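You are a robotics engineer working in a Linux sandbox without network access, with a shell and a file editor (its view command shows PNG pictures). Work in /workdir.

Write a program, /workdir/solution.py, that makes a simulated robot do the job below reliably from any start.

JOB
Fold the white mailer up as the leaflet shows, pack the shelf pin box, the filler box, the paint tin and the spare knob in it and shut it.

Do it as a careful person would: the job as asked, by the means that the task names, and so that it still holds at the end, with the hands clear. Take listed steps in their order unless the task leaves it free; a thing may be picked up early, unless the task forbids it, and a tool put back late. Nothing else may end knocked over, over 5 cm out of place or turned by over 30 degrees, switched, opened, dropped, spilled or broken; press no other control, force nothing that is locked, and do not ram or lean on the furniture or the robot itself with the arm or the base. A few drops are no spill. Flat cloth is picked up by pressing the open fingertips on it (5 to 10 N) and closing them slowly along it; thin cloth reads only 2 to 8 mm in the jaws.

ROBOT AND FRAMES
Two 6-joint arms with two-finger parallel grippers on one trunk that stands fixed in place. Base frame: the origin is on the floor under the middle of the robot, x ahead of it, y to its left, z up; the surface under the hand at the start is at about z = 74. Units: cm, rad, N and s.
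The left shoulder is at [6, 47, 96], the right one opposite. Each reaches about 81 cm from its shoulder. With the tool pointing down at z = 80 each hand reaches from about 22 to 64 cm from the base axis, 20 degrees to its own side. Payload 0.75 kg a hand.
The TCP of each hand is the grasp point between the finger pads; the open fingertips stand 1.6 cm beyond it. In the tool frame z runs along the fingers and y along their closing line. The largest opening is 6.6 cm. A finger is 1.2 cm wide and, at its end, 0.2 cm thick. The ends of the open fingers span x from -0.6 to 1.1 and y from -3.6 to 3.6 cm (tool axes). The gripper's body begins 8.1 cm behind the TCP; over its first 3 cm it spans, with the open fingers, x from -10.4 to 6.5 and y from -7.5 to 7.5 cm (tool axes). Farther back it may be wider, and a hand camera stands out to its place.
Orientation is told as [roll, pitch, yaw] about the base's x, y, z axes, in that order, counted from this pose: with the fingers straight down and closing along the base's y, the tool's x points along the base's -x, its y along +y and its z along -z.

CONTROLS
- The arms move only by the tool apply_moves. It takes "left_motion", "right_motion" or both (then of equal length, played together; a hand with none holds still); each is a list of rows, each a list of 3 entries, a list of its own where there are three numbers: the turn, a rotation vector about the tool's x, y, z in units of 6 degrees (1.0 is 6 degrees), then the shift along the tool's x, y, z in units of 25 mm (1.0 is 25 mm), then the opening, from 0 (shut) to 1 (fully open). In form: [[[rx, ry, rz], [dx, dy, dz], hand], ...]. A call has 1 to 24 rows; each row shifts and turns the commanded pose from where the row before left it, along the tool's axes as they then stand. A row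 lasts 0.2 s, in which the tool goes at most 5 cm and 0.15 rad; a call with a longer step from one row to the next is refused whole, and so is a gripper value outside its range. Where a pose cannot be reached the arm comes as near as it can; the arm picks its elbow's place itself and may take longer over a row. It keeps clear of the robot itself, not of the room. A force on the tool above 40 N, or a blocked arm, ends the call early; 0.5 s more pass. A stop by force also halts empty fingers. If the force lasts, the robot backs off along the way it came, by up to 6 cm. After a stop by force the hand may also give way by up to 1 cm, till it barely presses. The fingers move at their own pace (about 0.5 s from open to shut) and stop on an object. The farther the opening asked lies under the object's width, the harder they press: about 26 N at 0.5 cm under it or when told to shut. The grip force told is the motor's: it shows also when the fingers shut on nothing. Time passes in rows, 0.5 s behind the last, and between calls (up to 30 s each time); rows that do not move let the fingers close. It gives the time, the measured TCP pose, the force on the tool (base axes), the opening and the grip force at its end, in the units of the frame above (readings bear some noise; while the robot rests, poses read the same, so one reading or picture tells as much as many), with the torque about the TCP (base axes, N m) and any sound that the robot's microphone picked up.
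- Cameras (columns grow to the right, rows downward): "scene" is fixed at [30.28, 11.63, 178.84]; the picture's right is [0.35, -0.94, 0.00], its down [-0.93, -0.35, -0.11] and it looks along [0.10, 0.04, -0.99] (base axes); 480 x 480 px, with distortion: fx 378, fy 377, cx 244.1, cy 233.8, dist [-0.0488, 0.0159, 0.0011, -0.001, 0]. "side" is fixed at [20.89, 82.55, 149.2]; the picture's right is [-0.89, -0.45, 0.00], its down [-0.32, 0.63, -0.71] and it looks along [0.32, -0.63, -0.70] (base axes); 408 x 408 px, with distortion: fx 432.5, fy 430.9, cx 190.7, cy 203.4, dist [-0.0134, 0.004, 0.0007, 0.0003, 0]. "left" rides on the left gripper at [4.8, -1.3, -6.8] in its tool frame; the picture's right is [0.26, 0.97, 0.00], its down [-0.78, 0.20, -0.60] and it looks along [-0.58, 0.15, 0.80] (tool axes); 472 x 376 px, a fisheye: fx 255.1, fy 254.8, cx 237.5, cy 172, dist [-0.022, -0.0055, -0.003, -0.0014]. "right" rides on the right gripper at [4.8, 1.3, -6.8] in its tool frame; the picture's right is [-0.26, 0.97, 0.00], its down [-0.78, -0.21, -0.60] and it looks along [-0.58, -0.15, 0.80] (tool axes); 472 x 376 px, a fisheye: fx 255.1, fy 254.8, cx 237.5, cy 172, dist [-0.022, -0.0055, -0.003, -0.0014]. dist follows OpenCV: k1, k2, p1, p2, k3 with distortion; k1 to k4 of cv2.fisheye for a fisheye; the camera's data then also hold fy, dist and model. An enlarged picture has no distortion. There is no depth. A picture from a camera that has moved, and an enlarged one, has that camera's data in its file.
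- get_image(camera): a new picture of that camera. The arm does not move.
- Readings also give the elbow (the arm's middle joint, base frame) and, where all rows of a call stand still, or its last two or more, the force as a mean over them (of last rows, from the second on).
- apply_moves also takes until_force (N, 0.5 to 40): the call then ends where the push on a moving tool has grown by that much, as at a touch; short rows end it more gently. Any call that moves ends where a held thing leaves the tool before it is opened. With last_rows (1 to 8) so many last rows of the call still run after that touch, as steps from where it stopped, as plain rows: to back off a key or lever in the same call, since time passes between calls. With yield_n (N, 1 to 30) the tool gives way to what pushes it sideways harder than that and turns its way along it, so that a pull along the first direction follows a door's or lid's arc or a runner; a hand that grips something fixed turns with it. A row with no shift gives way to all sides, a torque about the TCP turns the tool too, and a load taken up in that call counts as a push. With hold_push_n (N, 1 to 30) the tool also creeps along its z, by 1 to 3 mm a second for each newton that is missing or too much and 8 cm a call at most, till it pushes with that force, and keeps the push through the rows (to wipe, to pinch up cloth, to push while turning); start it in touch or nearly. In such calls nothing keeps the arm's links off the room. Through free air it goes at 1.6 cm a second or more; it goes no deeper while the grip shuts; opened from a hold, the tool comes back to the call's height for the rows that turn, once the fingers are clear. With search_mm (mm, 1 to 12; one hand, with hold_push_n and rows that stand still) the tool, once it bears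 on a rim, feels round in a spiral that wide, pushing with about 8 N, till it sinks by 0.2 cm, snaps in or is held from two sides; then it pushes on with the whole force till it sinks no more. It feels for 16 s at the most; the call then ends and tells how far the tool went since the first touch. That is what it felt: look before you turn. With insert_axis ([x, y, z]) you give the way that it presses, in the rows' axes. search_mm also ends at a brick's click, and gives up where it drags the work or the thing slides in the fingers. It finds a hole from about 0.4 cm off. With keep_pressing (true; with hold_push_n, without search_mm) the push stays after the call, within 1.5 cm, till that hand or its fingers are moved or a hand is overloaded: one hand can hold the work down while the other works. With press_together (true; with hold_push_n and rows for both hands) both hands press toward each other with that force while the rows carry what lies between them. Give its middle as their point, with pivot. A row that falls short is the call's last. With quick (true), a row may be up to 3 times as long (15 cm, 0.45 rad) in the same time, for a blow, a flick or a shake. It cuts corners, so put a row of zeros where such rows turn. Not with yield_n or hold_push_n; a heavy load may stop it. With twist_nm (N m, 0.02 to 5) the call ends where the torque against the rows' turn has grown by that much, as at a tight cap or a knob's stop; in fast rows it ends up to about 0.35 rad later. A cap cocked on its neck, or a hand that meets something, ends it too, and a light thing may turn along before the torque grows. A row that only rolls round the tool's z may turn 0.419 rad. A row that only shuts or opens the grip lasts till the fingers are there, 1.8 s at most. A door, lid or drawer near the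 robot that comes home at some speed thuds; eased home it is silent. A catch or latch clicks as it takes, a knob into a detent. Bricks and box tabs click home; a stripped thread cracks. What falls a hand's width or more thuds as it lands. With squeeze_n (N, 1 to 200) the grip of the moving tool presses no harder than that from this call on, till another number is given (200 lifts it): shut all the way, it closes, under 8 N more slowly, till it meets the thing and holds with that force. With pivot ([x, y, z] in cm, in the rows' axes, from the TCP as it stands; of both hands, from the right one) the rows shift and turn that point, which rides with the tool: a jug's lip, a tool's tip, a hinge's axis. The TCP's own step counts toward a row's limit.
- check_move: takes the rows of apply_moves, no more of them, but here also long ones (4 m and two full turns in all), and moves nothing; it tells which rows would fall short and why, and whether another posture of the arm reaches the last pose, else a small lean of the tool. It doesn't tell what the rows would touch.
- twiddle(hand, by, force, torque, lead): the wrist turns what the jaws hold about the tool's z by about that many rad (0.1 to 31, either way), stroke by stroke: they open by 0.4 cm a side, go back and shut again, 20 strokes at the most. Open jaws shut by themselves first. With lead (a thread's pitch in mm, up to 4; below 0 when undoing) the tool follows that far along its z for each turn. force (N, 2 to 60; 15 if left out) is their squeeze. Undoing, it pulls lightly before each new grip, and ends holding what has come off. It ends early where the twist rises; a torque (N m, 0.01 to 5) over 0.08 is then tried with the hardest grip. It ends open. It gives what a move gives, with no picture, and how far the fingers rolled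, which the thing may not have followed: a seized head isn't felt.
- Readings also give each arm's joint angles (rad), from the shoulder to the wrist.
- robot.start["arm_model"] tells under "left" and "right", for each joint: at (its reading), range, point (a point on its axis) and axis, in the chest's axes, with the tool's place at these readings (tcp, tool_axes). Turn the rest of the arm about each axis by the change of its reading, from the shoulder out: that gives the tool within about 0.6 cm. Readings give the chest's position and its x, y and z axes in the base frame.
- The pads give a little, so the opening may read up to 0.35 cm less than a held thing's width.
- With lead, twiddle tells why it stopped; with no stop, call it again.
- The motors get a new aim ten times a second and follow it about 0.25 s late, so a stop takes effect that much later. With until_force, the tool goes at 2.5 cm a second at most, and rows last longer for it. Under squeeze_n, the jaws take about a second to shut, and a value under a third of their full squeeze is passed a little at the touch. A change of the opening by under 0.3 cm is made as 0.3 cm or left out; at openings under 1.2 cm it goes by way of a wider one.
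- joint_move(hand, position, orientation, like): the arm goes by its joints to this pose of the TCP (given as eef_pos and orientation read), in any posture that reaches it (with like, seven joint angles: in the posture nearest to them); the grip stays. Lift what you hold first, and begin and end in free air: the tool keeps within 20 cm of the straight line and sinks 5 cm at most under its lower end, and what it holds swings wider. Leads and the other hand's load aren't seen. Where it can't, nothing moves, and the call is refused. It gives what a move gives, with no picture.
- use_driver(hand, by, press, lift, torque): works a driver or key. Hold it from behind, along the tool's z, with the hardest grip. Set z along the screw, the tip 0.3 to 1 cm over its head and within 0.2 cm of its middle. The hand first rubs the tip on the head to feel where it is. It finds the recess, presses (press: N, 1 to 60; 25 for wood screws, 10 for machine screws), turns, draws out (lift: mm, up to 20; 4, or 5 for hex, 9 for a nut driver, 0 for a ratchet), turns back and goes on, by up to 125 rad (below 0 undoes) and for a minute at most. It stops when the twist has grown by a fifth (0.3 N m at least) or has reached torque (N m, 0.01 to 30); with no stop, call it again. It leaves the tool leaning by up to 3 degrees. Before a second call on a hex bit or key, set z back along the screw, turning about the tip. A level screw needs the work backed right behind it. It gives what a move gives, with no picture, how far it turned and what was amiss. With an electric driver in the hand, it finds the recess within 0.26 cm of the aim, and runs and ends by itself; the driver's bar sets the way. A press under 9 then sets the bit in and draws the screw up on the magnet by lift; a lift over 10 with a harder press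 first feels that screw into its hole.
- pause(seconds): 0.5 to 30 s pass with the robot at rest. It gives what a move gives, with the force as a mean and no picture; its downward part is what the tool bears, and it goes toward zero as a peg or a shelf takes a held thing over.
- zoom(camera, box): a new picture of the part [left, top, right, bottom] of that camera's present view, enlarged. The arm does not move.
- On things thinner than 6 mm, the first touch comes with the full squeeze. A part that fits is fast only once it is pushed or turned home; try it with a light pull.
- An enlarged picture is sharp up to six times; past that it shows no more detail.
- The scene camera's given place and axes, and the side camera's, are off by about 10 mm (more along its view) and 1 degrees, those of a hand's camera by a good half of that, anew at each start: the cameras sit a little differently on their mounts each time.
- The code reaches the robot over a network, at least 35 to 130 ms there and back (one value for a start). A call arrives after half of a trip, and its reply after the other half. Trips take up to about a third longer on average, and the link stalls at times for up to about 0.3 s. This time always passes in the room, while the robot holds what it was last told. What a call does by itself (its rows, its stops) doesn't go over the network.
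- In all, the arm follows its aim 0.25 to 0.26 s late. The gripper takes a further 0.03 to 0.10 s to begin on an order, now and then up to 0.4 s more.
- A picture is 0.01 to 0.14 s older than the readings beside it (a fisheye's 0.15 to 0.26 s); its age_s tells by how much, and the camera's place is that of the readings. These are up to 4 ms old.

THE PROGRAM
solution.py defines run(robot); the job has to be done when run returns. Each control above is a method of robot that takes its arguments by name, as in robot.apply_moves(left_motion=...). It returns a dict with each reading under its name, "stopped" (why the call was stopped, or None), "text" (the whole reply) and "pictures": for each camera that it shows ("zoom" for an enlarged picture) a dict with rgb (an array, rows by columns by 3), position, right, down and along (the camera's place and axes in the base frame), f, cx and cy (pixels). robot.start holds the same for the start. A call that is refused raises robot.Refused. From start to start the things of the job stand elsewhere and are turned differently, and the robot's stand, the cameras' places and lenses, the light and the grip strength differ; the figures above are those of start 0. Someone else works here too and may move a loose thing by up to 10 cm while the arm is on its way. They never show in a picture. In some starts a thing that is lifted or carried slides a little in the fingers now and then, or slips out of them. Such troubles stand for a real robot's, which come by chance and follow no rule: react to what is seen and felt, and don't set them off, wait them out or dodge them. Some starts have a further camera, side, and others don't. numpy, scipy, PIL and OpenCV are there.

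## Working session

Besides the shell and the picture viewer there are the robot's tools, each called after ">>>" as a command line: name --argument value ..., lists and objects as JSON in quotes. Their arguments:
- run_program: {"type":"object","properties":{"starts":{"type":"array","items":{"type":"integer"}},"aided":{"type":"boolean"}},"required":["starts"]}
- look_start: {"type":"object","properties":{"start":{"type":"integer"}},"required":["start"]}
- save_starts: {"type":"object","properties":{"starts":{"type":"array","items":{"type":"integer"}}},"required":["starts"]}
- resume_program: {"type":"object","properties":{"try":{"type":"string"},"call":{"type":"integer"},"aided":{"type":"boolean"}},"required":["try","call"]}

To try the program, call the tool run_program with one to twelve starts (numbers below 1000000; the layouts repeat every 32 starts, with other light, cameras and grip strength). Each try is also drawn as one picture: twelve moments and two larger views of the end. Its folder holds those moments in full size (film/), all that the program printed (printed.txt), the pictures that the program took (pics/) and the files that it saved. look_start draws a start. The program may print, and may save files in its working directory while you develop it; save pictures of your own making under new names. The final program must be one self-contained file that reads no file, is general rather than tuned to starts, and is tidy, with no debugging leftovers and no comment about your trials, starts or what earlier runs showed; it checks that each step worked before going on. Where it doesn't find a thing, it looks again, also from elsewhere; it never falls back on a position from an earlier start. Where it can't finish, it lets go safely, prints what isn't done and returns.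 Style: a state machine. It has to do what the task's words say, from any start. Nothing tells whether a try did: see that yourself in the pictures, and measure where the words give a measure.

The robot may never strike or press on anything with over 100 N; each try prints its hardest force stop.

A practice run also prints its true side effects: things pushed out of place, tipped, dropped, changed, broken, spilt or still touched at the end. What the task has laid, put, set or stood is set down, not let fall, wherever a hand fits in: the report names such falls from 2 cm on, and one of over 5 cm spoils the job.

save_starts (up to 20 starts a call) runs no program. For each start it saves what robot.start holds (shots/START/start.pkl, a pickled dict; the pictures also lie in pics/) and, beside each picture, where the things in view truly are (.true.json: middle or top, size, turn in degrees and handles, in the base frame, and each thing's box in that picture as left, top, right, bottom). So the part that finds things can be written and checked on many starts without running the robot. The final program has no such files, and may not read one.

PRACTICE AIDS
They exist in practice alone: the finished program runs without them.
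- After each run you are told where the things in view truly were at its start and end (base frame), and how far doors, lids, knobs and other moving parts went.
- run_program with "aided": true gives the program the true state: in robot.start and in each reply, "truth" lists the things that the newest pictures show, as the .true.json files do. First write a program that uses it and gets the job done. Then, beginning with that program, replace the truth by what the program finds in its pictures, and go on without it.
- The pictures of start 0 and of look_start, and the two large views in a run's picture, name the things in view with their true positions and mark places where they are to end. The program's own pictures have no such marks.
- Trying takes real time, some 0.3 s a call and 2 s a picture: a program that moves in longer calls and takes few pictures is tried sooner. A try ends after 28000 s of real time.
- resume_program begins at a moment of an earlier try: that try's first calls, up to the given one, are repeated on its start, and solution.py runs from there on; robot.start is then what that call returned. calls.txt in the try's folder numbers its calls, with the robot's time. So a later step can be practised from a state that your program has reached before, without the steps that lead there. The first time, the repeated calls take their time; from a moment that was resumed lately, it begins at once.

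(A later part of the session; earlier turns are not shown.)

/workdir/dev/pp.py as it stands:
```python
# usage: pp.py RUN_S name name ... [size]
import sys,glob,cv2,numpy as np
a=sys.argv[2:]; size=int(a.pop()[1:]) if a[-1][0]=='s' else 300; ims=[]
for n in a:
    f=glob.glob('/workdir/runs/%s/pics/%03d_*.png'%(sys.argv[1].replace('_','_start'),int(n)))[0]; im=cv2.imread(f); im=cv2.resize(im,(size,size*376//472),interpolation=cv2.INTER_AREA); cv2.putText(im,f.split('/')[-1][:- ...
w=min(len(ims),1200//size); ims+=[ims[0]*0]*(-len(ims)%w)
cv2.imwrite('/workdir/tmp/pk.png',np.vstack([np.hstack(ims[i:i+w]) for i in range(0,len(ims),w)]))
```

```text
truly, at the end (base frame, cm): white mailer middle [38.0, 38.1, 74.1], turned 70.0 degrees; shelf pin box middle [56.7, 2.8, 75.0], turned 96.0 degrees; white mailer inside top [37.7, 38.3, 74.3], turned 70.0 degrees; filler box middle [36.2, 34.2, 75.2], turned -21.0 degrees; paint tin middle [35.5, 38.2, 75.4], turned 17.0 degrees; spare knob middle [39.2, 37.2, 75.4], turned -143.0 degrees; white mailer tuck flap middle [33.0, 39.9, 93.0], turned to 0.0 degrees (shut 90.0, open 0.0); white mailer right lid wing middle [36.3, 49.2, 85.3], turned to 0.2 degrees (shut 90.0, open 0.0); white mailer lid middle [33.0, 39.9, 85.2], turned to 0.0 degrees (shut 90.0, open 0.0); white mailer right wall top middle [40.9, 46.2, 80.0], turned to 81.0 degrees (shut 90.0, open 0.0); white mailer left lid wing middle [29.7, 30.7, 85.3], turned to 0.9 degrees (shut 90.0, open 0.0); white mailer right inner wall middle [40.8, 45.8, 77.2], turned to 98.2 degrees (shut 90.0, open 0.0); white mailer right back ear middle [38.0, 47.2, 76.9], turned to 89.5 degrees (shut 90.0, open 0.0); white mailer right outer wall middle [41.0, 46.5, 77.1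], turned to 89.6 degrees (shut 90.0, open 0.0); white mailer right front ear middle [43.8, 45.1, 76.9], turned to 89.5 degrees (shut 90.0, open 0.0); white mailer back wall middle [32.9, 39.9, 77.1], turned to 90.1 degrees (shut 90.0, open 0.0)
truly, parts that move: white mailer right back ear turns from 90 (shut) to 0 (open) degrees: 0 at the start, -4.4 to 149 on the way, 89.5 at the end; white mailer right lid wing turns from 90 (shut) to 0 (open) degrees: 0 at the start, 0 to 0.2 on the way, 0.2 at the end; white mailer right outer wall turns from 90 (shut) to 0 (open) degrees: -0 at the start, -0.9 to 90.5 on the way, 89.6 at the end; white mailer right wall top turns from 90 (shut) to 0 (open) degrees: -0 at the start, -0.5 to 99.5 on the way, 81 at the end; white mailer back wall turns from 90 (shut) to 0 (open) degrees: -0 at the start, -0.1 to 137.8 on the way, 90.1 at the end; white mailer right inner wall turns from 90 (shut) to 0 (open) degrees: -0 at the start, -0.3 to 108.4 on the way, 98.2 at the end; white mailer lid turns from 90 (shut) to 0 (open) degrees: -0 at the start, -0.9 to 0.3 on the way, 0 at the end; white mailer right front ear turns from 90 (shut) to 0 (open) degrees: -0 at the start, -8.4 to 156.7 on the way, 89.5 at the end
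Giving up after too many tries (shelf pin box). Not done: packing the things; folding the lid's wings; folding the tuck flap; shutting the lid; pressing the sides home.

start 173: the program ran to its end; ended at 1238 s after 634 calls; force stops 0; side effects: none; picture: runs/103_start173/film.png
truly, at the start (base frame, cm): white mailer middle [43.0, 25.9, 74.1], turned -58.0 degrees; shelf pin box middle [39.9, -3.1, 75.4], turned -75.0 degrees; white mailer inside top [43.4, 26.1, 74.3], turned -58.0 degrees; filler box middle [40.6, -10.8, 75.3], turned 8.0 degrees; paint tin middle [30.5, -4.9, 75.5], turned -79.0 degrees; spare knob middle [31.5, -12.3, 75.5], turned -79.0 degrees; shallow blue tray middle [35.9, -7.6, 74.7], turned -79.0 degrees; white mailer right front ear middle [41.9, 12.3, 74.1], turned to -0.0 degrees (shut 90.0, open 0.0); white mailer front wall middle [36.0, 21.5, 74.1], turned to 0.0 degrees (shut 90.0, open 0.0); white mailer left front ear middle [30.3, 30.7, 74.1], turned to -0.0 degrees (shut 90.0, open 0.0); white mailer right outer wall middle [49.3, 15.9, 74.1], turned to -0.0 degrees (shut 90.0, open 0.0); white mailer right inner wall middle [52.7, 10.5, 74.1], turned to 0.0 degrees (shut 90.0, open 0.0); white mailer right wall top middle [51.0, 13.2, 74.1], turned to 0.0 degrees (shut 90.0, open 0.0); white mailer left outer wall middle [36.8, 35.8, 74.1], turned to -0.0 degrees (shut 90.0, open 0.0); white mailer back wall middle [50.1, 30.3, 74.1], turned to -0.0 degrees (shut 90.0, open 0.0); white mailer left wall top middle [35.1, 38.6, 74.1], turned to 0.0 degrees (shut 90.0, open 0.0)
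truly, at the end (base frame, cm): white mailer middle [46.2, 16.4, 74.1], turned 141.0 degrees; shelf pin box middle [42.6, 18.0, 75.3], turned -130.0 degrees; white mailer inside top [45.9, 16.1, 74.3], turned 141.0 degrees; filler box middle [50.0, 13.9, 75.2], turned 50.0 degrees; paint tin middle [45.1, 14.0, 75.4], turned -118.0 degrees; spare knob middle [47.8, 17.1, 75.4], turned -131.0 degrees; white mailer right wall top middle [39.6, 21.9, 79.9], turned to 93.1 degrees (shut 90.0, open 0.0); white mailer right front ear middle [41.5, 24.2, 76.9], turned to 89.5 degrees (shut 90.0, open 0.0); white mailer right outer wall middle [39.3, 22.1, 77.1], turned to 89.5 degrees (shut 90.0, open 0.0); white mailer right lid wing middle [40.2, 21.2, 77.6], turned to 92.0 degrees (shut 90.0, open 0.0); white mailer right inner wall middle [39.9, 21.6, 77.1], turned to 86.2 degrees (shut 90.0, open 0.0); white mailer right back ear middle [37.7, 19.6, 76.9], turned to 89.5 degrees (shut 90.0, open 0.0); white mailer front wall middle [49.6, 20.6, 77.0], turned to 89.2 degrees (shut 90.0, open 0.0); white mailer tuck flap middle [49.4, 20.4, 77.0], turned to 88.4 degrees (shut 90.0, open 0.0); white mailer lid middle [46.1, 16.4, 79.7], turned to 91.1 degrees (shut 90.0, open 0.0)
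truly, parts that move: white mailer right front ear turns from 90 (shut) to 0 (open) degrees: -0 at the start, -10.3 to 148.9 on the way, 89.5 at the end; white mailer front wall turns from 90 (shut) to 0 (open) degrees: 0 at the start, 0 to 140.2 on the way, 89.2 at the end; white mailer left front ear turns from 90 (shut) to 0 (open) degrees: -0 at the start, -9.2 to 150.6 on the way, 89.5 at the end; white mailer right outer wall turns from 90 (shut) to 0 (open) degrees: -0 at the start, -0.2 to 90.5 on the way, 89.5 at the end; white mailer right inner wall turns from 90 (shut) to 0 (open) degrees: 0 at the start, 0 to 108.8 on the way, 86.2 at the end; white mailer right wall top turns from 90 (shut) to 0 (open) degrees: 0 at the start, -0.1 to 98.3 on the way, 93.1 at the end; white mailer left outer wall turns from 90 (shut) to 0 (open) degrees: -0 at the start, -0 to 90.4 on the way, 89.5 at the end; white mailer back wall turns from 90 (shut) to 0 (open) degrees: -0 at the start, -0.1 to 138.5 on the way, 91.2 at the end
Trouble while packing the things: the shelf pin box is not between the fingers
The mailer is folded, packed and shut.

start 174: the program ran to its end; ended at 1228 s after 637 calls; force stops 0; side effects: none; picture: runs/103_start174/film.png
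truly, at the start (base frame, cm): white mailer middle [44.6, 30.2, 74.1], turned -60.0 degrees; shelf pin box middle [51.1, -9.5, 75.4], turned -177.0 degrees; white mailer inside top [44.9, 30.4, 74.3], turned -60.0 degrees; filler box middle [43.4, -8.5, 75.3], turned -94.0 degrees; paint tin middle [51.3, 0.1, 75.5], turned 179.0 degrees; spare knob middle [43.8, 0.7, 75.5], turned 179.0 degrees; white mailer front wall middle [37.4, 26.1, 74.1], turned to 0.0 degrees (shut 90.0, open 0.0); shallow blue tray middle [47.5, -4.6, 74.7], turned 179.0 degrees; white mailer right front ear middle [43.0, 16.7, 74.1], turned to -0.0 degrees (shut 90.0, open 0.0); white mailer left front ear middle [32.0, 35.5, 74.1], turned to -0.0 degrees (shut 90.0, open 0.0); white mailer right outer wall middle [50.5, 20.1, 74.1], turned to -0.0 degrees (shut 90.0, open 0.0); white mailer right wall top middle [52.1, 17.3, 74.1], turned to 0.0 degrees (shut 90.0, open 0.0); white mailer left outer wall middle [38.6, 40.4, 74.1], turned to -0.0 degrees (shut 90.0, open 0.0); white mailer right inner wall middle [53.7, 14.5, 74.1], turned to 0.0 degrees (shut 90.0, open 0.0); white mailer back wall middle [51.7, 34.4, 74.1], turned to -0.0 degrees (shut 90.0, open 0.0); white mailer left wall top middle [37.0, 43.2, 74.1], turned to 0.0 degrees (shut 90.0, open 0.0)
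truly, at the end (base frame, cm): white mailer middle [41.4, 20.4, 74.2], turned 149.0 degrees; shelf pin box middle [38.3, 22.8, 75.3], turned -120.0 degrees; white mailer inside top [41.2, 20.0, 74.3], turned 149.0 degrees; filler box middle [45.4, 18.2, 75.2], turned -122.0 degrees; paint tin middle [40.6, 18.0, 75.4], turned -139.0 degrees; spare knob middle [43.0, 21.6, 75.4], turned 67.0 degrees; white mailer right wall top middle [34.1, 24.7, 79.9], turned to 93.0 degrees (shut 90.0, open 0.0); white mailer right front ear middle [35.6, 27.3, 76.9], turned to 89.6 degrees (shut 90.0, open 0.0); white mailer right lid wing middle [34.7, 24.2, 77.6], turned to 89.4 degrees (shut 90.0, open 0.0); white mailer right outer wall middle [33.8, 24.9, 77.1], turned to 89.5 degrees (shut 90.0, open 0.0); white mailer right inner wall middle [34.4, 24.5, 77.1], turned to 86.3 degrees (shut 90.0, open 0.0); white mailer front wall middle [44.2, 25.0, 77.0], turned to 89.2 degrees (shut 90.0, open 0.0); white mailer tuck flap middle [44.0, 24.8, 77.0], turned to 88.4 degrees (shut 90.0, open 0.0); white mailer lid middle [41.4, 20.3, 79.7], turned to 91.2 degrees (shut 90.0, open 0.0); white mailer right back ear middle [32.6, 22.1, 76.9], turned to 89.5 degrees (shut 90.0, open 0.0); white mailer left wall top middle [48.7, 16.0, 79.9], turned to 94.9 degrees (shut 90.0, open 0.0)
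truly, parts that move: white mailer front wall turns from 90 (shut) to 0 (open) degrees: 0 at the start, 0 to 138.1 on the way, 89.2 at the end; white mailer right front ear turns from 90 (shut) to 0 (open) degrees: -0 at the start, -6 to 159.3 on the way, 89.6 at the end; white mailer left front ear turns from 90 (shut) to 0 (open) degrees: -0 at the start, -3.9 to 153 on the way, 89.5 at the end; white mailer right outer wall turns from 90 (shut) to 0 (open) degrees: -0 at the start, -0.3 to 90.5 on the way, 89.5 at the end; white mailer right wall top turns from 90 (shut) to 0 (open) degrees: 0 at the start, -0.2 to 99.1 on the way, 93 at the end; white mailer left outer wall turns from 90 (shut) to 0 (open) degrees: -0 at the start, -1.5 to 90.5 on the way, 89.6 at the end; white mailer right inner wall turns from 90 (shut) to 0 (open) degrees: 0 at the start, -0.1 to 109.5 on the way, 86.3 at the end; white mailer back wall turns from 90 (shut) to 0 (open) degrees: -0 at the start, -0.2 to 137.2 on the way, 91.3 at the end
Trouble while packing the things: the filler box is not between the fingers
The mailer is folded, packed and shut.

start 175: the program ran to its end; ended at 1304 s after 668 calls; force stops 0; side effects: none; picture: runs/103_start175/film.png
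truly, at the start (base frame, cm): white mailer middle [32.9, 23.6, 74.1], turned -66.0 degrees; shelf pin box middle [37.4, -7.9, 75.4], turned -76.0 degrees; white mailer inside top [33.3, 23.8, 74.3], turned -66.0 degrees; filler box middle [37.9, -15.6, 75.3], turned 7.0 degrees; paint tin middle [27.9, -9.5, 75.5], turned -80.0 degrees; spare knob middle [28.8, -17.0, 75.5], turned -80.0 degrees; shallow blue tray middle [33.3, -12.4, 74.7], turned -80.0 degrees; white mailer front wall middle [25.4, 20.2, 74.1], turned to 0.0 degrees (shut 90.0, open 0.0); white mailer right front ear middle [29.9, 10.4, 74.1], turned to -0.0 degrees (shut 90.0, open 0.0); white mailer right inner wall middle [40.4, 7.0, 74.1], turned to 0.0 degrees (shut 90.0, open 0.0); white mailer right outer wall middle [37.7, 12.9, 74.1], turned to -0.0 degrees (shut 90.0, open 0.0); white mailer right wall top middle [39.1, 9.9, 74.1], turned to 0.0 degrees (shut 90.0, open 0.0); white mailer back wall middle [40.5, 27.0, 74.1], turned to -0.0 degrees (shut 90.0, open 0.0); white mailer right back ear middle [44.8, 17.1, 74.1], turned to 0.0 degrees (shut 90.0, open 0.0); white mailer left front ear middle [21.0, 30.2, 74.1], turned to -0.0 degrees (shut 90.0, open 0.0); white mailer left outer wall middle [28.1, 34.3, 74.1], turned to -0.0 degrees (shut 90.0, open 0.0)
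truly, at the end (base frame, cm): white mailer middle [45.9, 15.0, 74.2], turned 145.0 degrees; shelf pin box middle [42.7, 17.1, 75.3], turned -124.0 degrees; white mailer inside top [45.7, 14.7, 74.3], turned 145.0 degrees; filler box middle [49.7, 12.5, 75.2], turned 55.0 degrees; paint tin middle [44.4, 12.4, 75.4], turned -111.0 degrees; spare knob middle [47.6, 16.3, 75.4], turned -112.0 degrees; white mailer right wall top middle [38.9, 19.9, 79.9], turned to 93.1 degrees (shut 90.0, open 0.0); white mailer right front ear middle [40.7, 22.5, 76.9], turned to 89.5 degrees (shut 90.0, open 0.0); white mailer right outer wall middle [38.7, 20.1, 77.1], turned to 89.5 degrees (shut 90.0, open 0.0); white mailer right lid wing middle [39.5, 19.4, 77.6], turned to 88.9 degrees (shut 90.0, open 0.0); white mailer right inner wall middle [39.2, 19.7, 77.1], turned to 86.2 degrees (shut 90.0, open 0.0); white mailer right back ear middle [37.2, 17.5, 76.9], turned to 89.5 degrees (shut 90.0, open 0.0); white mailer front wall middle [49.0, 19.5, 77.0], turned to 89.2 degrees (shut 90.0, open 0.0); white mailer tuck flap middle [48.8, 19.2, 76.9], turned to 88.3 degrees (shut 90.0, open 0.0); white mailer lid middle [45.9, 15.0, 79.7], turned to 91.2 degrees (shut 90.0, open 0.0); shallow blue tray middle [32.8, -12.9, 74.7], turned -80.0 degrees
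truly, parts that move: white mailer front wall turns from 90 (shut) to 0 (open) degrees: 0 at the start, 0 to 140.1 on the way, 89.2 at the end; white mailer right front ear turns from 90 (shut) to 0 (open) degrees: -0 at the start, -10.2 to 157 on the way, 89.5 at the end; white mailer right inner wall turns from 90 (shut) to 0 (open) degrees: 0 at the start, 0 to 104.8 on the way, 86.2 at the end; white mailer right outer wall turns from 90 (shut) to 0 (open) degrees: -0 at the start, -0 to 90.5 on the way, 89.5 at the end; white mailer right wall top turns from 90 (shut) to 0 (open) degrees: 0 at the start, -0.1 to 99.2 on the way, 93.1 at the end; white mailer back wall turns from 90 (shut) to 0 (open) degrees: -0 at the start, -0.3 to 138.3 on the way, 91.2 at the end; white mailer right back ear turns from 90 (shut) to 0 (open) degrees: 0 at the start, -1.4 to 153.1 on the way, 89.5 at the end; white mailer left front ear turns from 90 (shut) to 0 (open) degrees: -0 at the start, -9.5 to 153.6 on the way, 89.5 at the end
The mailer is folded, packed and shut.

start 176: the program ran to its end; ended at 1215 s after 629 calls; force stops 0; side effects: none; picture: runs/103_start176/film.png
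truly, at the start (base frame, cm): white mailer middle [39.1, 18.8, 74.1], turned -100.0 degrees; shelf pin box middle [37.2, -7.9, 75.4], turned -5.0 degrees; white mailer inside top [39.5, 18.8, 74.3], turned -100.0 degrees; filler box middle [44.7, -9.9, 75.3], turned 78.0 degrees; paint tin middle [35.8, -17.4, 75.5], turned -9.0 degrees; spare knob middle [43.1, -19.0, 75.5], turned -9.0 degrees; white mailer right outer wall middle [37.2, 7.2, 74.1], turned to -0.0 degrees (shut 90.0, open 0.0); white mailer back wall middle [47.3, 17.4, 74.1], turned to -0.0 degrees (shut 90.0, open 0.0); white mailer front wall middle [30.9, 20.2, 74.1], turned to 0.0 degrees (shut 90.0, open 0.0); white mailer right back ear middle [45.4, 6.8, 74.1], turned to 0.0 degrees (shut 90.0, open 0.0); white mailer right wall top middle [36.6, 4.0, 74.1], turned to 0.0 degrees (shut 90.0, open 0.0); white mailer right front ear middle [29.3, 9.5, 74.1], turned to -0.0 degrees (shut 90.0, open 0.0); white mailer right inner wall middle [36.1, 0.9, 74.1], turned to 0.0 degrees (shut 90.0, open 0.0); shallow blue tray middle [40.2, -13.2, 74.7], turned -9.0 degrees; white mailer left outer wall middle [41.0, 30.4, 74.1], turned to -0.0 degrees (shut 90.0, open 0.0); white mailer lid middle [55.3, 16.1, 74.1], turned to -0.0 degrees (shut 90.0, open 0.0)
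truly, at the end (base frame, cm): white mailer middle [44.8, 14.9, 74.2], turned 136.0 degrees; shelf pin box middle [42.3, 17.9, 75.3], turned -131.0 degrees; white mailer inside top [44.6, 14.6, 74.3], turned 136.0 degrees; filler box middle [47.9, 12.0, 75.2], turned 47.0 degrees; paint tin middle [43.5, 12.9, 75.4], turned 147.0 degrees; spare knob middle [46.6, 15.7, 75.4], turned -133.0 degrees; white mailer right wall top middle [38.7, 20.8, 79.9], turned to 94.2 degrees (shut 90.0, open 0.0); white mailer right front ear middle [40.8, 23.0, 76.9], turned to 89.5 degrees (shut 90.0, open 0.0); white mailer right outer wall middle [38.4, 21.0, 77.1], turned to 89.6 degrees (shut 90.0, open 0.0); white mailer right lid wing middle [39.2, 20.2, 77.6], turned to 88.2 degrees (shut 90.0, open 0.0); white mailer right inner wall middle [38.9, 20.5, 77.1], turned to 85.8 degrees (shut 90.0, open 0.0); white mailer right back ear middle [36.6, 18.6, 76.9], turned to 89.5 degrees (shut 90.0, open 0.0); shallow blue tray middle [40.1, -13.8, 74.7], turned -9.0 degrees; white mailer front wall middle [48.6, 18.8, 77.0], turned to 89.2 degrees (shut 90.0, open 0.0); white mailer tuck flap middle [48.4, 18.6, 76.9], turned to 88.3 degrees (shut 90.0, open 0.0); white mailer lid middle [44.8, 14.9, 79.7], turned to 91.3 degrees (shut 90.0, open 0.0)
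truly, parts that move: white mailer right outer wall turns from 90 (shut) to 0 (open) degrees: -0 at the start, -0 to 90.5 on the way, 89.6 at the end; white mailer back wall turns from 90 (shut) to 0 (open) degrees: -0 at the start, -0.3 to 138.2 on the way, 91.3 at the end; white mailer front wall turns from 90 (shut) to 0 (open) degrees: 0 at the start, -0.5 to 139.9 on the way, 89.2 at the end; white mailer right back ear turns from 90 (shut) to 0 (open) degrees: 0 at the start, -1.4 to 152.5 on the way, 89.5 at the end; white mailer right wall top turns from 90 (shut) to 0 (open) degrees: 0 at the start, -0.1 to 98.8 on the way, 94.2 at the end; white mailer right front ear turns from 90 (shut) to 0 (open) degrees: -0 at the start, -10 to 159.4 on the way, 89.5 at the end; white mailer right inner wall turns from 90 (shut) to 0 (open) degrees: 0 at the start, -0.1 to 106.1 on the way, 85.8 at the end; white mailer left outer wall turns from 90 (shut) to 0 (open) degrees: -0 at the start, -0.1 to 90.4 on the way, 89.5 at the end
The mailer is folded, packed and shut.

start 177: the program ran to its end; ended at 1618 s after 843 calls; force stops 0; side effects: none; picture: runs/103_start177/film.png
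truly, at the start (base frame, cm): white mailer middle [39.3, 21.0, 74.1], turned 21.0 degrees; shelf pin box middle [41.7, -19.8, 75.4], turned -107.0 degrees; white mailer inside top [39.1, 21.4, 74.3], turned 21.0 degrees; filler box middle [38.2, -26.7, 75.3], turned -24.0 degrees; paint tin middle [32.7, -16.3, 75.5], turned -111.0 degrees; spare knob middle [29.7, -23.2, 75.5], turned -111.0 degrees; shallow blue tray middle [35.9, -21.5, 74.7], turned -111.0 degrees; white mailer left front ear middle [32.0, 9.5, 74.1], turned to -0.0 degrees (shut 90.0, open 0.0); white mailer left outer wall middle [28.3, 16.8, 74.1], turned to -0.0 degrees (shut 90.0, open 0.0); white mailer left wall top middle [25.3, 15.7, 74.1], turned to -0.0 degrees (shut 90.0, open 0.0); white mailer front wall middle [42.2, 13.3, 74.1], turned to 0.0 degrees (shut 90.0, open 0.0); white mailer left inner wall middle [22.3, 14.5, 74.1], turned to -0.0 degrees (shut 90.0, open 0.0); white mailer left back ear middle [26.2, 24.8, 74.1], turned to 0.0 degrees (shut 90.0, open 0.0); white mailer back wall middle [36.3, 28.8, 74.1], turned to -0.0 degrees (shut 90.0, open 0.0); white mailer right front ear middle [52.3, 17.2, 74.1], turned to -0.0 degrees (shut 90.0, open 0.0); white mailer right outer wall middle [50.3, 25.2, 74.1], turned to -0.0 degrees (shut 90.0, open 0.0)
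truly, at the end (base frame, cm): white mailer middle [47.9, 12.0, 74.2], turned -50.0 degrees; shelf pin box middle [50.6, 8.4, 75.3], turned 38.0 degrees; white mailer inside top [48.2, 12.3, 74.3], turned -50.0 degrees; filler box middle [45.2, 15.6, 75.2], turned 38.0 degrees; paint tin middle [49.9, 14.2, 75.4], turned 10.0 degrees; spare knob middle [46.6, 12.1, 75.4], turned -160.0 degrees; shallow blue tray middle [35.9, -21.5, 74.7], turned -111.0 degrees; white mailer left wall top middle [42.4, 18.5, 79.9], turned to 93.2 degrees (shut 90.0, open 0.0); white mailer left back ear middle [44.7, 20.4, 76.9], turned to 89.5 degrees (shut 90.0, open 0.0); white mailer left outer wall middle [42.2, 18.8, 77.1], turned to 89.5 degrees (shut 90.0, open 0.0); white mailer left lid wing middle [43.1, 17.8, 77.6], turned to 94.3 degrees (shut 90.0, open 0.0); white mailer left inner wall middle [42.7, 18.2, 77.1], turned to 86.0 degrees (shut 90.0, open 0.0); white mailer left front ear middle [40.1, 16.6, 76.9], turned to 89.5 degrees (shut 90.0, open 0.0); white mailer lid middle [47.9, 12.0, 79.7], turned to 91.1 degrees (shut 90.0, open 0.0); white mailer back wall middle [52.0, 15.4, 77.1], turned to 91.3 degrees (shut 90.0, open 0.0)
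truly, parts that move: white mailer left front ear turns from 90 (shut) to 0 (open) degrees: -0 at the start, -6.4 to 155.7 on the way, 89.5 at the end; white mailer left outer wall turns from 90 (shut) to 0 (open) degrees: -0 at the start, -0.3 to 90.5 on the way, 89.5 at the end; white mailer left wall top turns from 90 (shut) to 0 (open) degrees: -0 at the start, -0.2 to 99.5 on the way, 93.2 at the end; white mailer front wall turns from 90 (shut) to 0 (open) degrees: 0 at the start, 0 to 138.9 on the way, 89.1 at the end; white mailer left inner wall turns from 90 (shut) to 0 (open) degrees: -0 at the start, -0 to 100.5 on the way, 86 at the end; white mailer left back ear turns from 90 (shut) to 0 (open) degrees: 0 at the start, -1.3 to 144.3 on the way, 89.5 at the end; white mailer back wall turns from 90 (shut) to 0 (open) degrees: -0 at the start, -0.4 to 137.9 on the way, 91.3 at the end; white mailer right front ear turns from 90 (shut) to 0 (open) degrees: -0 at the start, -7.8 to 156 on the way, 89.5 at the end
Trouble while packing the things: stopped in row 4 (right hand): the held thing left the tool; the commanded pose is now the measured one
Trouble while packing the things: the mailer is not where it was expected
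Trouble while folding the lid's wings: the mailer is not where it was expected
The mailer is folded, packed and shut.

start 178: the program ran to its end; ended at 1257 s after 666 calls; force stops 0; side effects: none; picture: runs/103_start178/film.png
truly, at the start (base frame, cm): white mailer middle [42.7, 36.2, 74.1], turned -117.0 degrees; shelf pin box middle [41.2, 2.0, 75.4], turned 15.0 degrees; white mailer inside top [43.1, 36.0, 74.3], turned -117.0 degrees; filler box middle [48.9, 2.7, 75.3], turned 98.0 degrees; paint tin middle [43.0, -7.4, 75.5], turned 11.0 degrees; spare knob middle [50.5, -6.4, 75.5], turned 11.0 degrees; white mailer front wall middle [35.4, 40.0, 74.1], turned to 0.0 degrees (shut 90.0, open 0.0); white mailer left front ear middle [40.5, 49.6, 74.1], turned to -0.0 degrees (shut 90.0, open 0.0); white mailer left outer wall middle [48.1, 46.6, 74.1], turned to -0.0 degrees (shut 90.0, open 0.0); white mailer right front ear middle [30.5, 30.3, 74.1], turned to -0.0 degrees (shut 90.0, open 0.0); white mailer right outer wall middle [37.3, 25.7, 74.1], turned to -0.0 degrees (shut 90.0, open 0.0); white mailer back wall middle [50.1, 32.3, 74.1], turned to -0.0 degrees (shut 90.0, open 0.0); white mailer left wall top middle [49.6, 49.5, 74.1], turned to 0.0 degrees (shut 90.0, open 0.0); white mailer left back ear middle [55.0, 42.0, 74.1], turned to 0.0 degrees (shut 90.0, open 0.0); white mailer right wall top middle [35.8, 22.9, 74.1], turned to 0.0 degrees (shut 90.0, open 0.0); white mailer left inner wall middle [51.1, 52.3, 74.1], turned to 0.0 degrees (shut 90.0, open 0.0)
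truly, at the end (base frame, cm): white mailer middle [41.0, 23.1, 74.2], turned 151.0 degrees; shelf pin box middle [37.9, 25.6, 75.3], turned -119.0 degrees; white mailer inside top [40.8, 22.8, 74.3], turned 151.0 degrees; filler box middle [45.1, 21.4, 75.2], turned 59.0 degrees; paint tin middle [40.0, 20.5, 75.4], turned -54.0 degrees; spare knob middle [42.1, 24.4, 75.4], turned 20.0 degrees; white mailer right wall top middle [33.5, 27.3, 79.9], turned to 94.3 degrees (shut 90.0, open 0.0); white mailer right front ear middle [35.0, 29.9, 76.9], turned to 89.6 degrees (shut 90.0, open 0.0); white mailer right lid wing middle [34.4, 26.7, 77.6], turned to 96.0 degrees (shut 90.0, open 0.0); white mailer right outer wall middle [33.2, 27.4, 77.1], turned to 89.6 degrees (shut 90.0, open 0.0); white mailer front wall middle [43.6, 27.9, 77.0], turned to 89.2 degrees (shut 90.0, open 0.0); white mailer right inner wall middle [33.9, 27.1, 77.1], turned to 85.0 degrees (shut 90.0, open 0.0); white mailer tuck flap middle [43.5, 27.6, 77.0], turned to 88.4 degrees (shut 90.0, open 0.0); white mailer lid middle [41.0, 23.1, 79.7], turned to 91.1 degrees (shut 90.0, open 0.0); white mailer right back ear middle [32.1, 24.7, 76.9], turned to 89.5 degrees (shut 90.0, open 0.0); white mailer left wall top middle [48.4, 19.0, 79.9], turned to 95.0 degrees (shut 90.0, open 0.0)
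truly, parts that move: white mailer front wall turns from 90 (shut) to 0 (open) degrees: 0 at the start, -0.1 to 138.9 on the way, 89.2 at the end; white mailer left front ear turns from 90 (shut) to 0 (open) degrees: -0 at the start, -6.3 to 154.5 on the way, 89.5 at the end; white mailer left outer wall turns from 90 (shut) to 0 (open) degrees: -0 at the start, -0.1 to 90.4 on the way, 89.6 at the end; white mailer right front ear turns from 90 (shut) to 0 (open) degrees: -0 at the start, -7.8 to 156.6 on the way, 89.6 at the end; white mailer right outer wall turns from 90 (shut) to 0 (open) degrees: -0 at the start, -0 to 90.5 on the way, 89.6 at the end; white mailer back wall turns from 90 (shut) to 0 (open) degrees: -0 at the start, -0.2 to 137.6 on the way, 91.3 at the end; white mailer left wall top turns from 90 (shut) to 0 (open) degrees: 0 at the start, -0.1 to 99.2 on the way, 95 at the end; white mailer left back ear turns from 90 (shut) to 0 (open) degrees: 0 at the start, -1.4 to 144.8 on the way, 89.5 at the end
The mailer is folded, packed and shut.
```

```bash
cd /workdir && for s in 167 172; do L=$(ls runs/103_start$s/pics | grep png | tail -28 | head -16 | cut -d_ -f1 | tr '\n' ' '); python dev/pp.py 103_$s $L s230; cp tmp/pk.png tmp/a$s.png; done;  python -c "
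import cv2,numpy as np
cv2.imwrite('tmp/pk.png',np.vstack([cv2.imread('tmp/%s.png'%k) for k in ('a167','a172')]))"
```

```text
(no output)
```

View /workdir/tmp/pk.png

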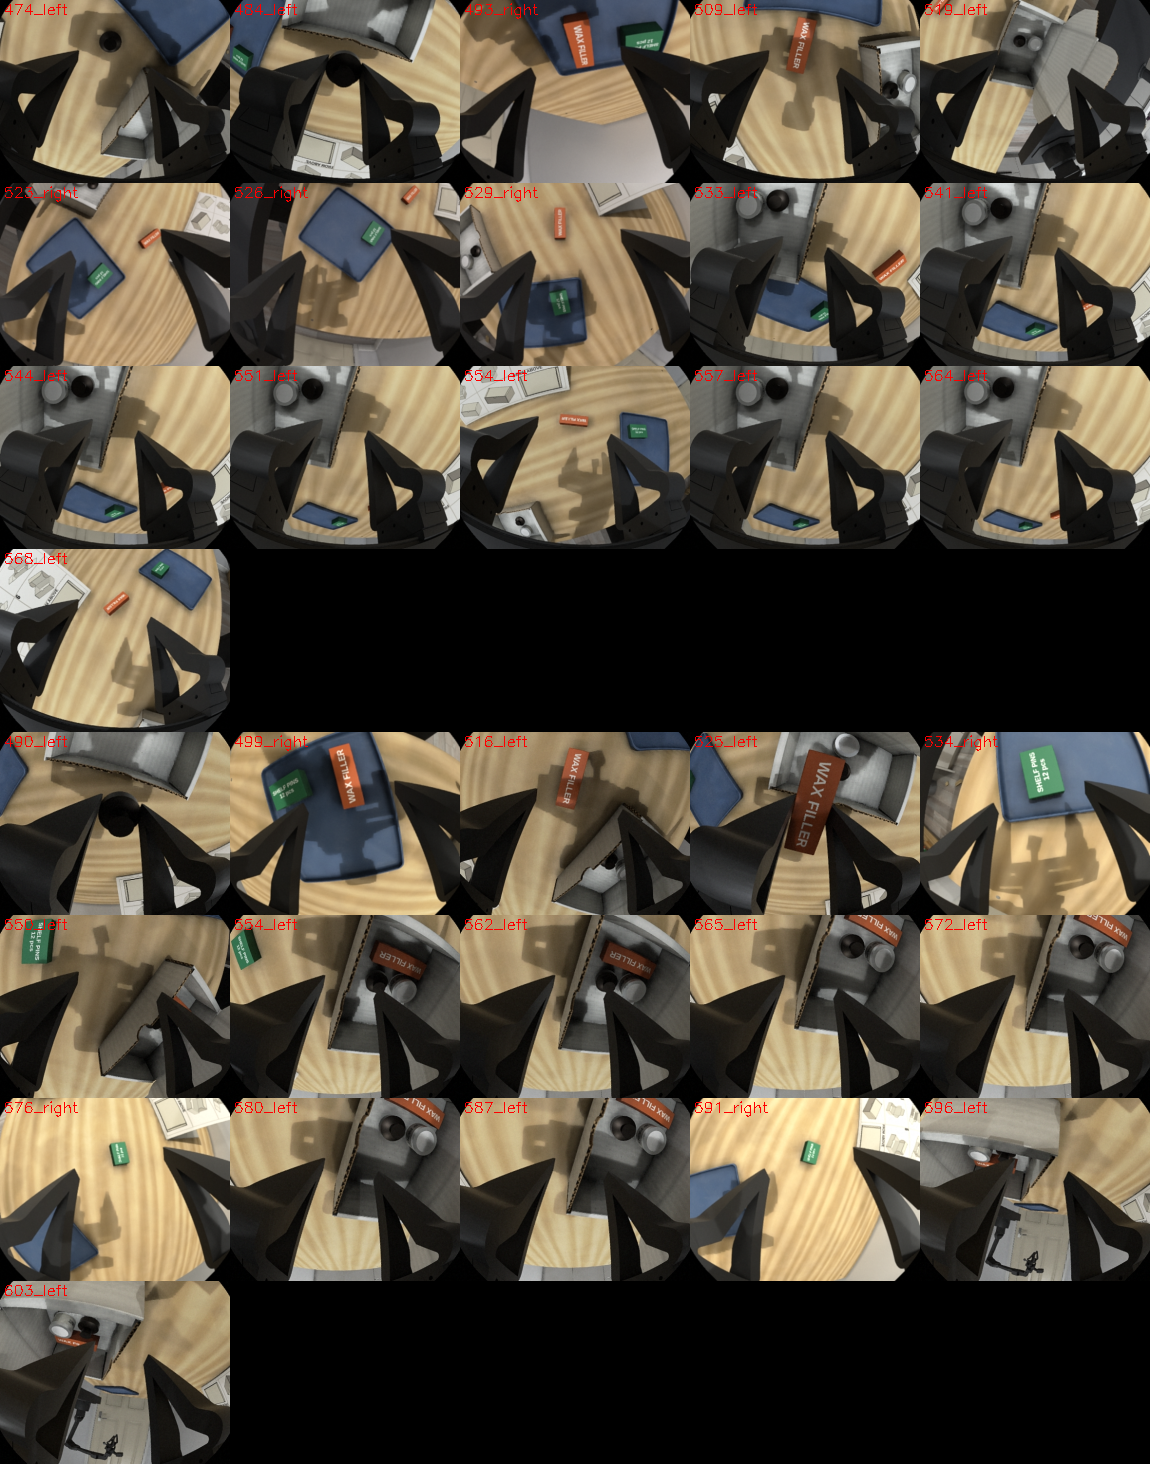

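```bash
cd /workdir && cat dev/i10.py dev/i10.sh; sed -n 160,178p src/10_kin.py; grep -n "def joint_room" -B12 -A6 src/10_kin.py | cut -c1-170; grep -n "item\|spot_" dev/hook.py | cut -c1-260
```

```text
# detection statistics over all recorded looks
__name__='x'; exec(open('/workdir/dev/i7.py').read())
from multiprocessing import Pool
def one(run):
  out=[]
  for r in recs(run):
    P=r['picture']; view=r['view']; tint=tints(*view,r['bare'])
    for it in make_items()[:int(os.environ.get('N',1))]:
        t=r['truth'].get(it.name)
        vis=t and (sample(view[2],project(P,view[1],apply(on_table([*t['centre'][:2],t['yaw']*DEG]),it.outline()*1.3)))>.99).mean() or 0
        near=bool(t and np.linalg.norm(np.array(t['centre'][:2])-r['near'][:2])<12)
        ok=it.find(*view,tint,r['near'],r['room'])
        out.append((run,r['n'],it.name,vis,near,ok,np.linalg.norm(it.frame[:2,3]-(t['centre'][:2] if t else 0)) if ok else 0,it.error if ok else 0,it.sizes.index(it.size)))
  return out
runs=[f.split('/')[-2].replace('_start','_') for f in sorted(glob.glob('/workdir/runs/*/items.pkl'))]
L=[]
for run in runs[int(sys.argv[1])::int(sys.argv[2])]:
    try: L+=one(run)
    except Exception as e: print(run,repr(e)[:80])
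pickle.dump(L,open('/workdir/tmp/det%s.pkl'%sys.argv[1],'wb'))
cd /workdir; cat src/[1-8]*.py > tmp/core.py; n=$(nproc); rm -f tmp/det*.pkl
for i in $(seq 0 $((n-1))); do OMP_NUM_THREADS=1 python dev/i10.py $i $n & done; wait
python - <<'P'
import pickle,glob,numpy as np
L=sum([pickle.load(open(f,'rb')) for f in glob.glob('/workdir/tmp/det*.pkl')],[])
for name in sorted({l[2] for l in L}):
    M=[l for l in L if l[2]==name]; due=[l for l in M if l[3]==1 and l[4]]; good=[l for l in due if l[5] and l[6]<2.6]
    print(name,len(M),'due',len(due),'good',len(good),'dist',np.percentile([l[6] for l in good],[50,90]).round(2),'err',np.percentile([l[7] for l in good],[50,90,100]).round(2),'side',sum(l[8]==1 for l in good),'end',[(l[0],l[1]) for l in M if l[5] and l[8]==2])
    print(' missed',[(l[0],l[1]) for l in due if not l[5]]); F=[l for l in M if l[5] and l[6]>=2.6]
    print(' false',len(F),'of them due',[(l[0],l[1]) for l in F if l[3]==1 and l[4]],'errs',np.sort([l[7] for l in F]).round(2))
P
def tip_jacobian(side, q):
    return (forward(side, q + 1e-5 * np.eye(6))[:, :3, 3] - forward(side, q)[:3, 3]).T / 1e-5


# ---------------------------------------------------------------- the hand's shape

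def hand_boxes(side):
    """Rail, depth camera, its bracket, hand camera and wrist, as low and high corners."""
    y = (-2.6, 0) if side == 'left' else (0, 2.6)
    return np.array([[(-2.8, -7.5, -12.1), (1.7, 7.5, -9.7)], [(-10.7, -2.2, -14.6), (-5.8, 2.2, -10.9)],
                     [(-6, -2, -16), (0, 2, -12)], [(3.2, y[0], -11.1), (6.2, y[1], -8.4)],
                     [(-3.5, -3.5, -23), (3, 3.5, -12)]])


def outside(x, y, z):
    """The signed distance from a box, given how far a point lies beyond its faces in three directions."""
    return (np.sqrt(np.maximum(x, 0) ** 2 + np.maximum(y, 0) ** 2 + np.maximum(z, 0) ** 2)
            + np.minimum(np.maximum(np.maximum(x, y), z), 0))

143-    """The joint angles for a pose, with the wrist bent down (1) or up (-1); the arm is stretched toward one too far."""
144-    d = T[..., :3, 3] - T[..., :3, :3] @ HAND - SHOULDER[side]
145-    waist = np.arctan2(d[..., 1], d[..., 0])
146-    bend = np.arccos(np.clip(((d ** 2).sum(-1) - UPPER ** 2 - FORE ** 2) / (2 * UPPER * FORE), -1, 1))
147-    lean = (np.arctan2(np.hypot(d[..., 0], d[..., 1]), d[..., 2])
148-            - np.arctan2(FORE * np.sin(bend), UPPER + FORE * np.cos(bend)))
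149-    M = np.swapaxes(spin(2, waist) @ spin(1, lean + bend), -1, -2) @ T[..., :3, :3]
150-    return np.stack([waist, lean - CRANK, bend + CRANK, np.arctan2(wrist * M[..., 1, 2], wrist * M[..., 0, 2]),
151-                     wrist * np.arccos(np.clip(M[..., 2, 2], -1, 1)),
152-                     np.arctan2(wrist * M[..., 2, 1], -wrist * M[..., 2, 0])], -1)
153-
154-
155:def joint_room(q):
156-    """How far the joints are from the ends of their useful ranges."""
157-    return np.minimum(np.minimum(q - JOINT_LOW, JOINT_HIGH - q).min(-1), abs(q[..., 4]) - STRAIGHT)
158-
159-
160-def tip_jacobian(side, q):
161-    return (forward(side, q + 1e-5 * np.eye(6))[:, :3, 3] - forward(side, q)[:3, 3]).T / 1e-5
31:    def angles(s): return {k:s.truth['white mailer '+v]['now'] for k,v in TN.items() if 'white mailer '+v in s.truth}
36:        return 'TRUE %s %.0f%s '%(t['centre'],t['yaw'],' tilt %d'%t['tilt'] if t['tilt'] else '')+' '.join('%s=%.0f%s'%(SN[k],v,'' if 'white mailer '+TN[k] in s.fresh else '?') for k,v in s.angles().items() if abs(v)>1.5 and not(JOB and k in JOB[0].box.lock
53:    for k,v in s.angles.items():
62:    if r.fake: s.slide=np.zeros(3); s.outcomes=[]; s.doubt=dict.fromkeys(s.doubt,1); s.angles={k:(r.r.pried if v==12 else v) for k,v in s.angles.items()}; return True
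64:    T={k:v for k,v in r.angles().items() if 'white mailer '+TN[k] in r.fresh}
65:    if OPT['looks'] or not ok or any(abs(s.angles[k]-v)>8 and s.doubt[k]<3 and k not in s.locked for k,v in T.items()): keep(drawn(P,f),'look %d'%r.n)
66:    if OPT['say'] or not ok: print('  look%d%s %s %.2f/%d est %s %.0f'%(r.n,arm.side[0],'' if ok else 'FAIL',f['share'] if f else 0,f['good'].sum() if f else 0,s.x[:2].round(1),wrap(s.x[2])/DEG),' '.join('%s=%.0f~%.0f'%(SN[k],v,s.doubt[k]) for k,v in s.angl
87:def press_(s,stroke): _press(s,stroke); print('   TOPS',{k:v for k,v in s.robot.angles().items() if k[:3]=='top'},stroke.poses[2,:3,3],stroke.poses[2,:3,2])
92:_spot=Packer.spot_items; NP=[0]
93:def spot_(s,arm,items,near):
96:        for it in items:
98:        return items
99:    P=arm.picture(); arm.picture=lambda:P; out=_spot(s,arm,items,near); del arm.picture; im=P['rgb'].copy(); txt=''
100:    pickle.dump(dict(picture=P,camera=arm.pose()@arm.mount,mount=arm.mount,near=near,n=r.n,truth={k:r.truth[k] for k in r.fresh}),open('items.pkl','ab'))
101:    for it in items:
107:    keep(im,'items %d'%r.n); print('  items%d%s'%(r.n,arm.side[0]),txt); save(); return out
108:Packer.spot_items=spot_
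112:    j=JOB[0]; drop=lambda o,*k:{a:b for a,b in o.__dict__.items() if a not in k}
114:    pickle.dump((j.robot.n,dict(j=drop(j,'robot','arms','left','right','box','room','cams','items','carried','upset'),items=[drop(i,'colours') for i in j.items],box=drop(j.box,'arms','last','args'),arms={k:drop(a,'robot','picture','sample','partner') for k
115:        cams={k:{**c,'rgb':np.zeros(c['rgb'].shape[:2]+(0,))} for k,c in j.cams.items()},truth=j.robot.truth)),SAVED); SAVED.flush()
123:        for i,d in zip(j.items,S.get('items',[])): i.__dict__.update({k:v for k,v in d.items() if k not in('slot','sizes')})
124:        for k,a in j.arms.items():
128:    j.cams={c:p for c,p in r.start['pictures'].items() if c in('side','scene')}
141:def reach_(s,arm,stroke): print(' stroke',getattr(stroke,'name',''),{SN[k]:round(v) for k,v in stroke.rest.items()},'w%d m%.2f'%(stroke.wrist,s.margin(arm,stroke,s.box.frame))); _reach(s,arm,stroke)
```

```bash
cd /workdir && sed -n 88,108p dev/hook.py | cut -c1-330; sed -n 153,200p dev/hook.py | cut -c1-240; cat dev/e6.py dev/e10.py dev/r.sh; grep -n "^JOINT_LOW\|^JOINT_HIGH\|^HAND\|^UPPER\|^FORE\|^CRANK\|^STRAIGHT\|^SHOULDER" src/10_kin.py
```

```text
Closer.press=press_
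def drag_(s,handle,back,cell,start):
    print('drag by',handle.name,'to',SPOTS[cell]/[1,1,DEG]); _drag(s,handle,back,cell,start)
Hands.drag=drag_
_spot=Packer.spot_items; NP=[0]
def spot_(s,arm,items,near):
    r=s.robot
    if r.fake:
        for it in items:
            if it.frame is None: t=r.truth[it.name]; it.frame=shift(z=.4)@on_table([*t['centre'][:2],t['yaw']*DEG])
        return items
    P=arm.picture(); arm.picture=lambda:P; out=_spot(s,arm,items,near); del arm.picture; im=P['rgb'].copy(); txt=''
    pickle.dump(dict(picture=P,camera=arm.pose()@arm.mount,mount=arm.mount,near=near,n=r.n,truth={k:r.truth[k] for k in r.fresh}),open('items.pkl','ab'))
    for it in items:
        t=r.truth.get(it.name)
        if it in out:
            cv2.polylines(im,[cv2.convexHull(project(P,arm.pose()@arm.mount,apply(it.frame,it.outline())).astype(np.int32))],True,(255,255,0),1)
            txt+=' | %s e%.2f %s%s'%(it.name.split()[-2],it.error,(it.frame[:3,3]-([*t['centre'][:2],t['foot_top_z'][0]] if t else 0)).round(1),' LYING'*(it.size!=it.sizes[0]))
        else: txt+=' | %s NONE'%it.name
    keep(im,'items %d'%r.n); print('  items%d%s'%(r.n,arm.side[0]),txt); save(); return out
Packer.spot_items=spot_
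            for _ in range(200*(FZ.random()<.7)):
                t=FZ.uniform([34,19,-np.pi],[51,45,np.pi]); p=apply(on_table(t),card(flat))
                if j.room.margin(flat,on_table(t))>0 and p[:,0].min()>j.room.front+1: j.box.x[:3]=t; break
            print('HOME',j.box.spot/[1,1,DEG])
    j.park(j.right); j.overview(j.left)
Hands.survey=survey_
def run(robot):
    j=begin(robot,Job)
    try: j.run()
    except SystemExit: pass
    j.note('end'); print('END t=%.0f cpu=%.0f wall=%.0f'%(j.robot.t,time.process_time(),time.time()-T0))
def run(robot):
    j=begin(robot,Job); j.upset=Trouble('x'); LIMIT['stop']='fold_wings'
    try: j.run()
    except SystemExit: pass
    j.note('end'); print('END t=%.0f cpu=%.0f wall=%.0f'%(j.robot.t,time.process_time(),time.time()-T0))
# usage: r.sh EXP RUN n [lines] ; needs "BASE=" in that run's solution.py if it was itself resumed
cd /workdir; cat src/[1-8]*.py > tmp/core.py; python dev/state.py $2 $3 > tmp/st.py; cat tmp/core.py dev/hook.py tmp/st.py dev/$1.py > solution.py; python dev/fake.py 29 2>&1 | tail -8; tail -${4:-12} tmp/log.txt | cut -c1-200
116:SHOULDER = {'left': np.array([6., 47., 96.]), 'right': np.array([6., -47., 96.])}
117:UPPER, CRANK, FORE = np.hypot(5.955, 30), np.arctan2(5.955, 30), 30.
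119:HAND = TIP + 19.98 * EZ
121:JOINT_LOW = np.array([-2.9, -1.7, .55, -2.9, -1.72, -2.9])
122:JOINT_HIGH = np.array([2.9, 1.17, 2.95, 2.9, 2.1, 2.9])
124:STRAIGHT = .2    # a wrist bent by less cannot follow a path
```

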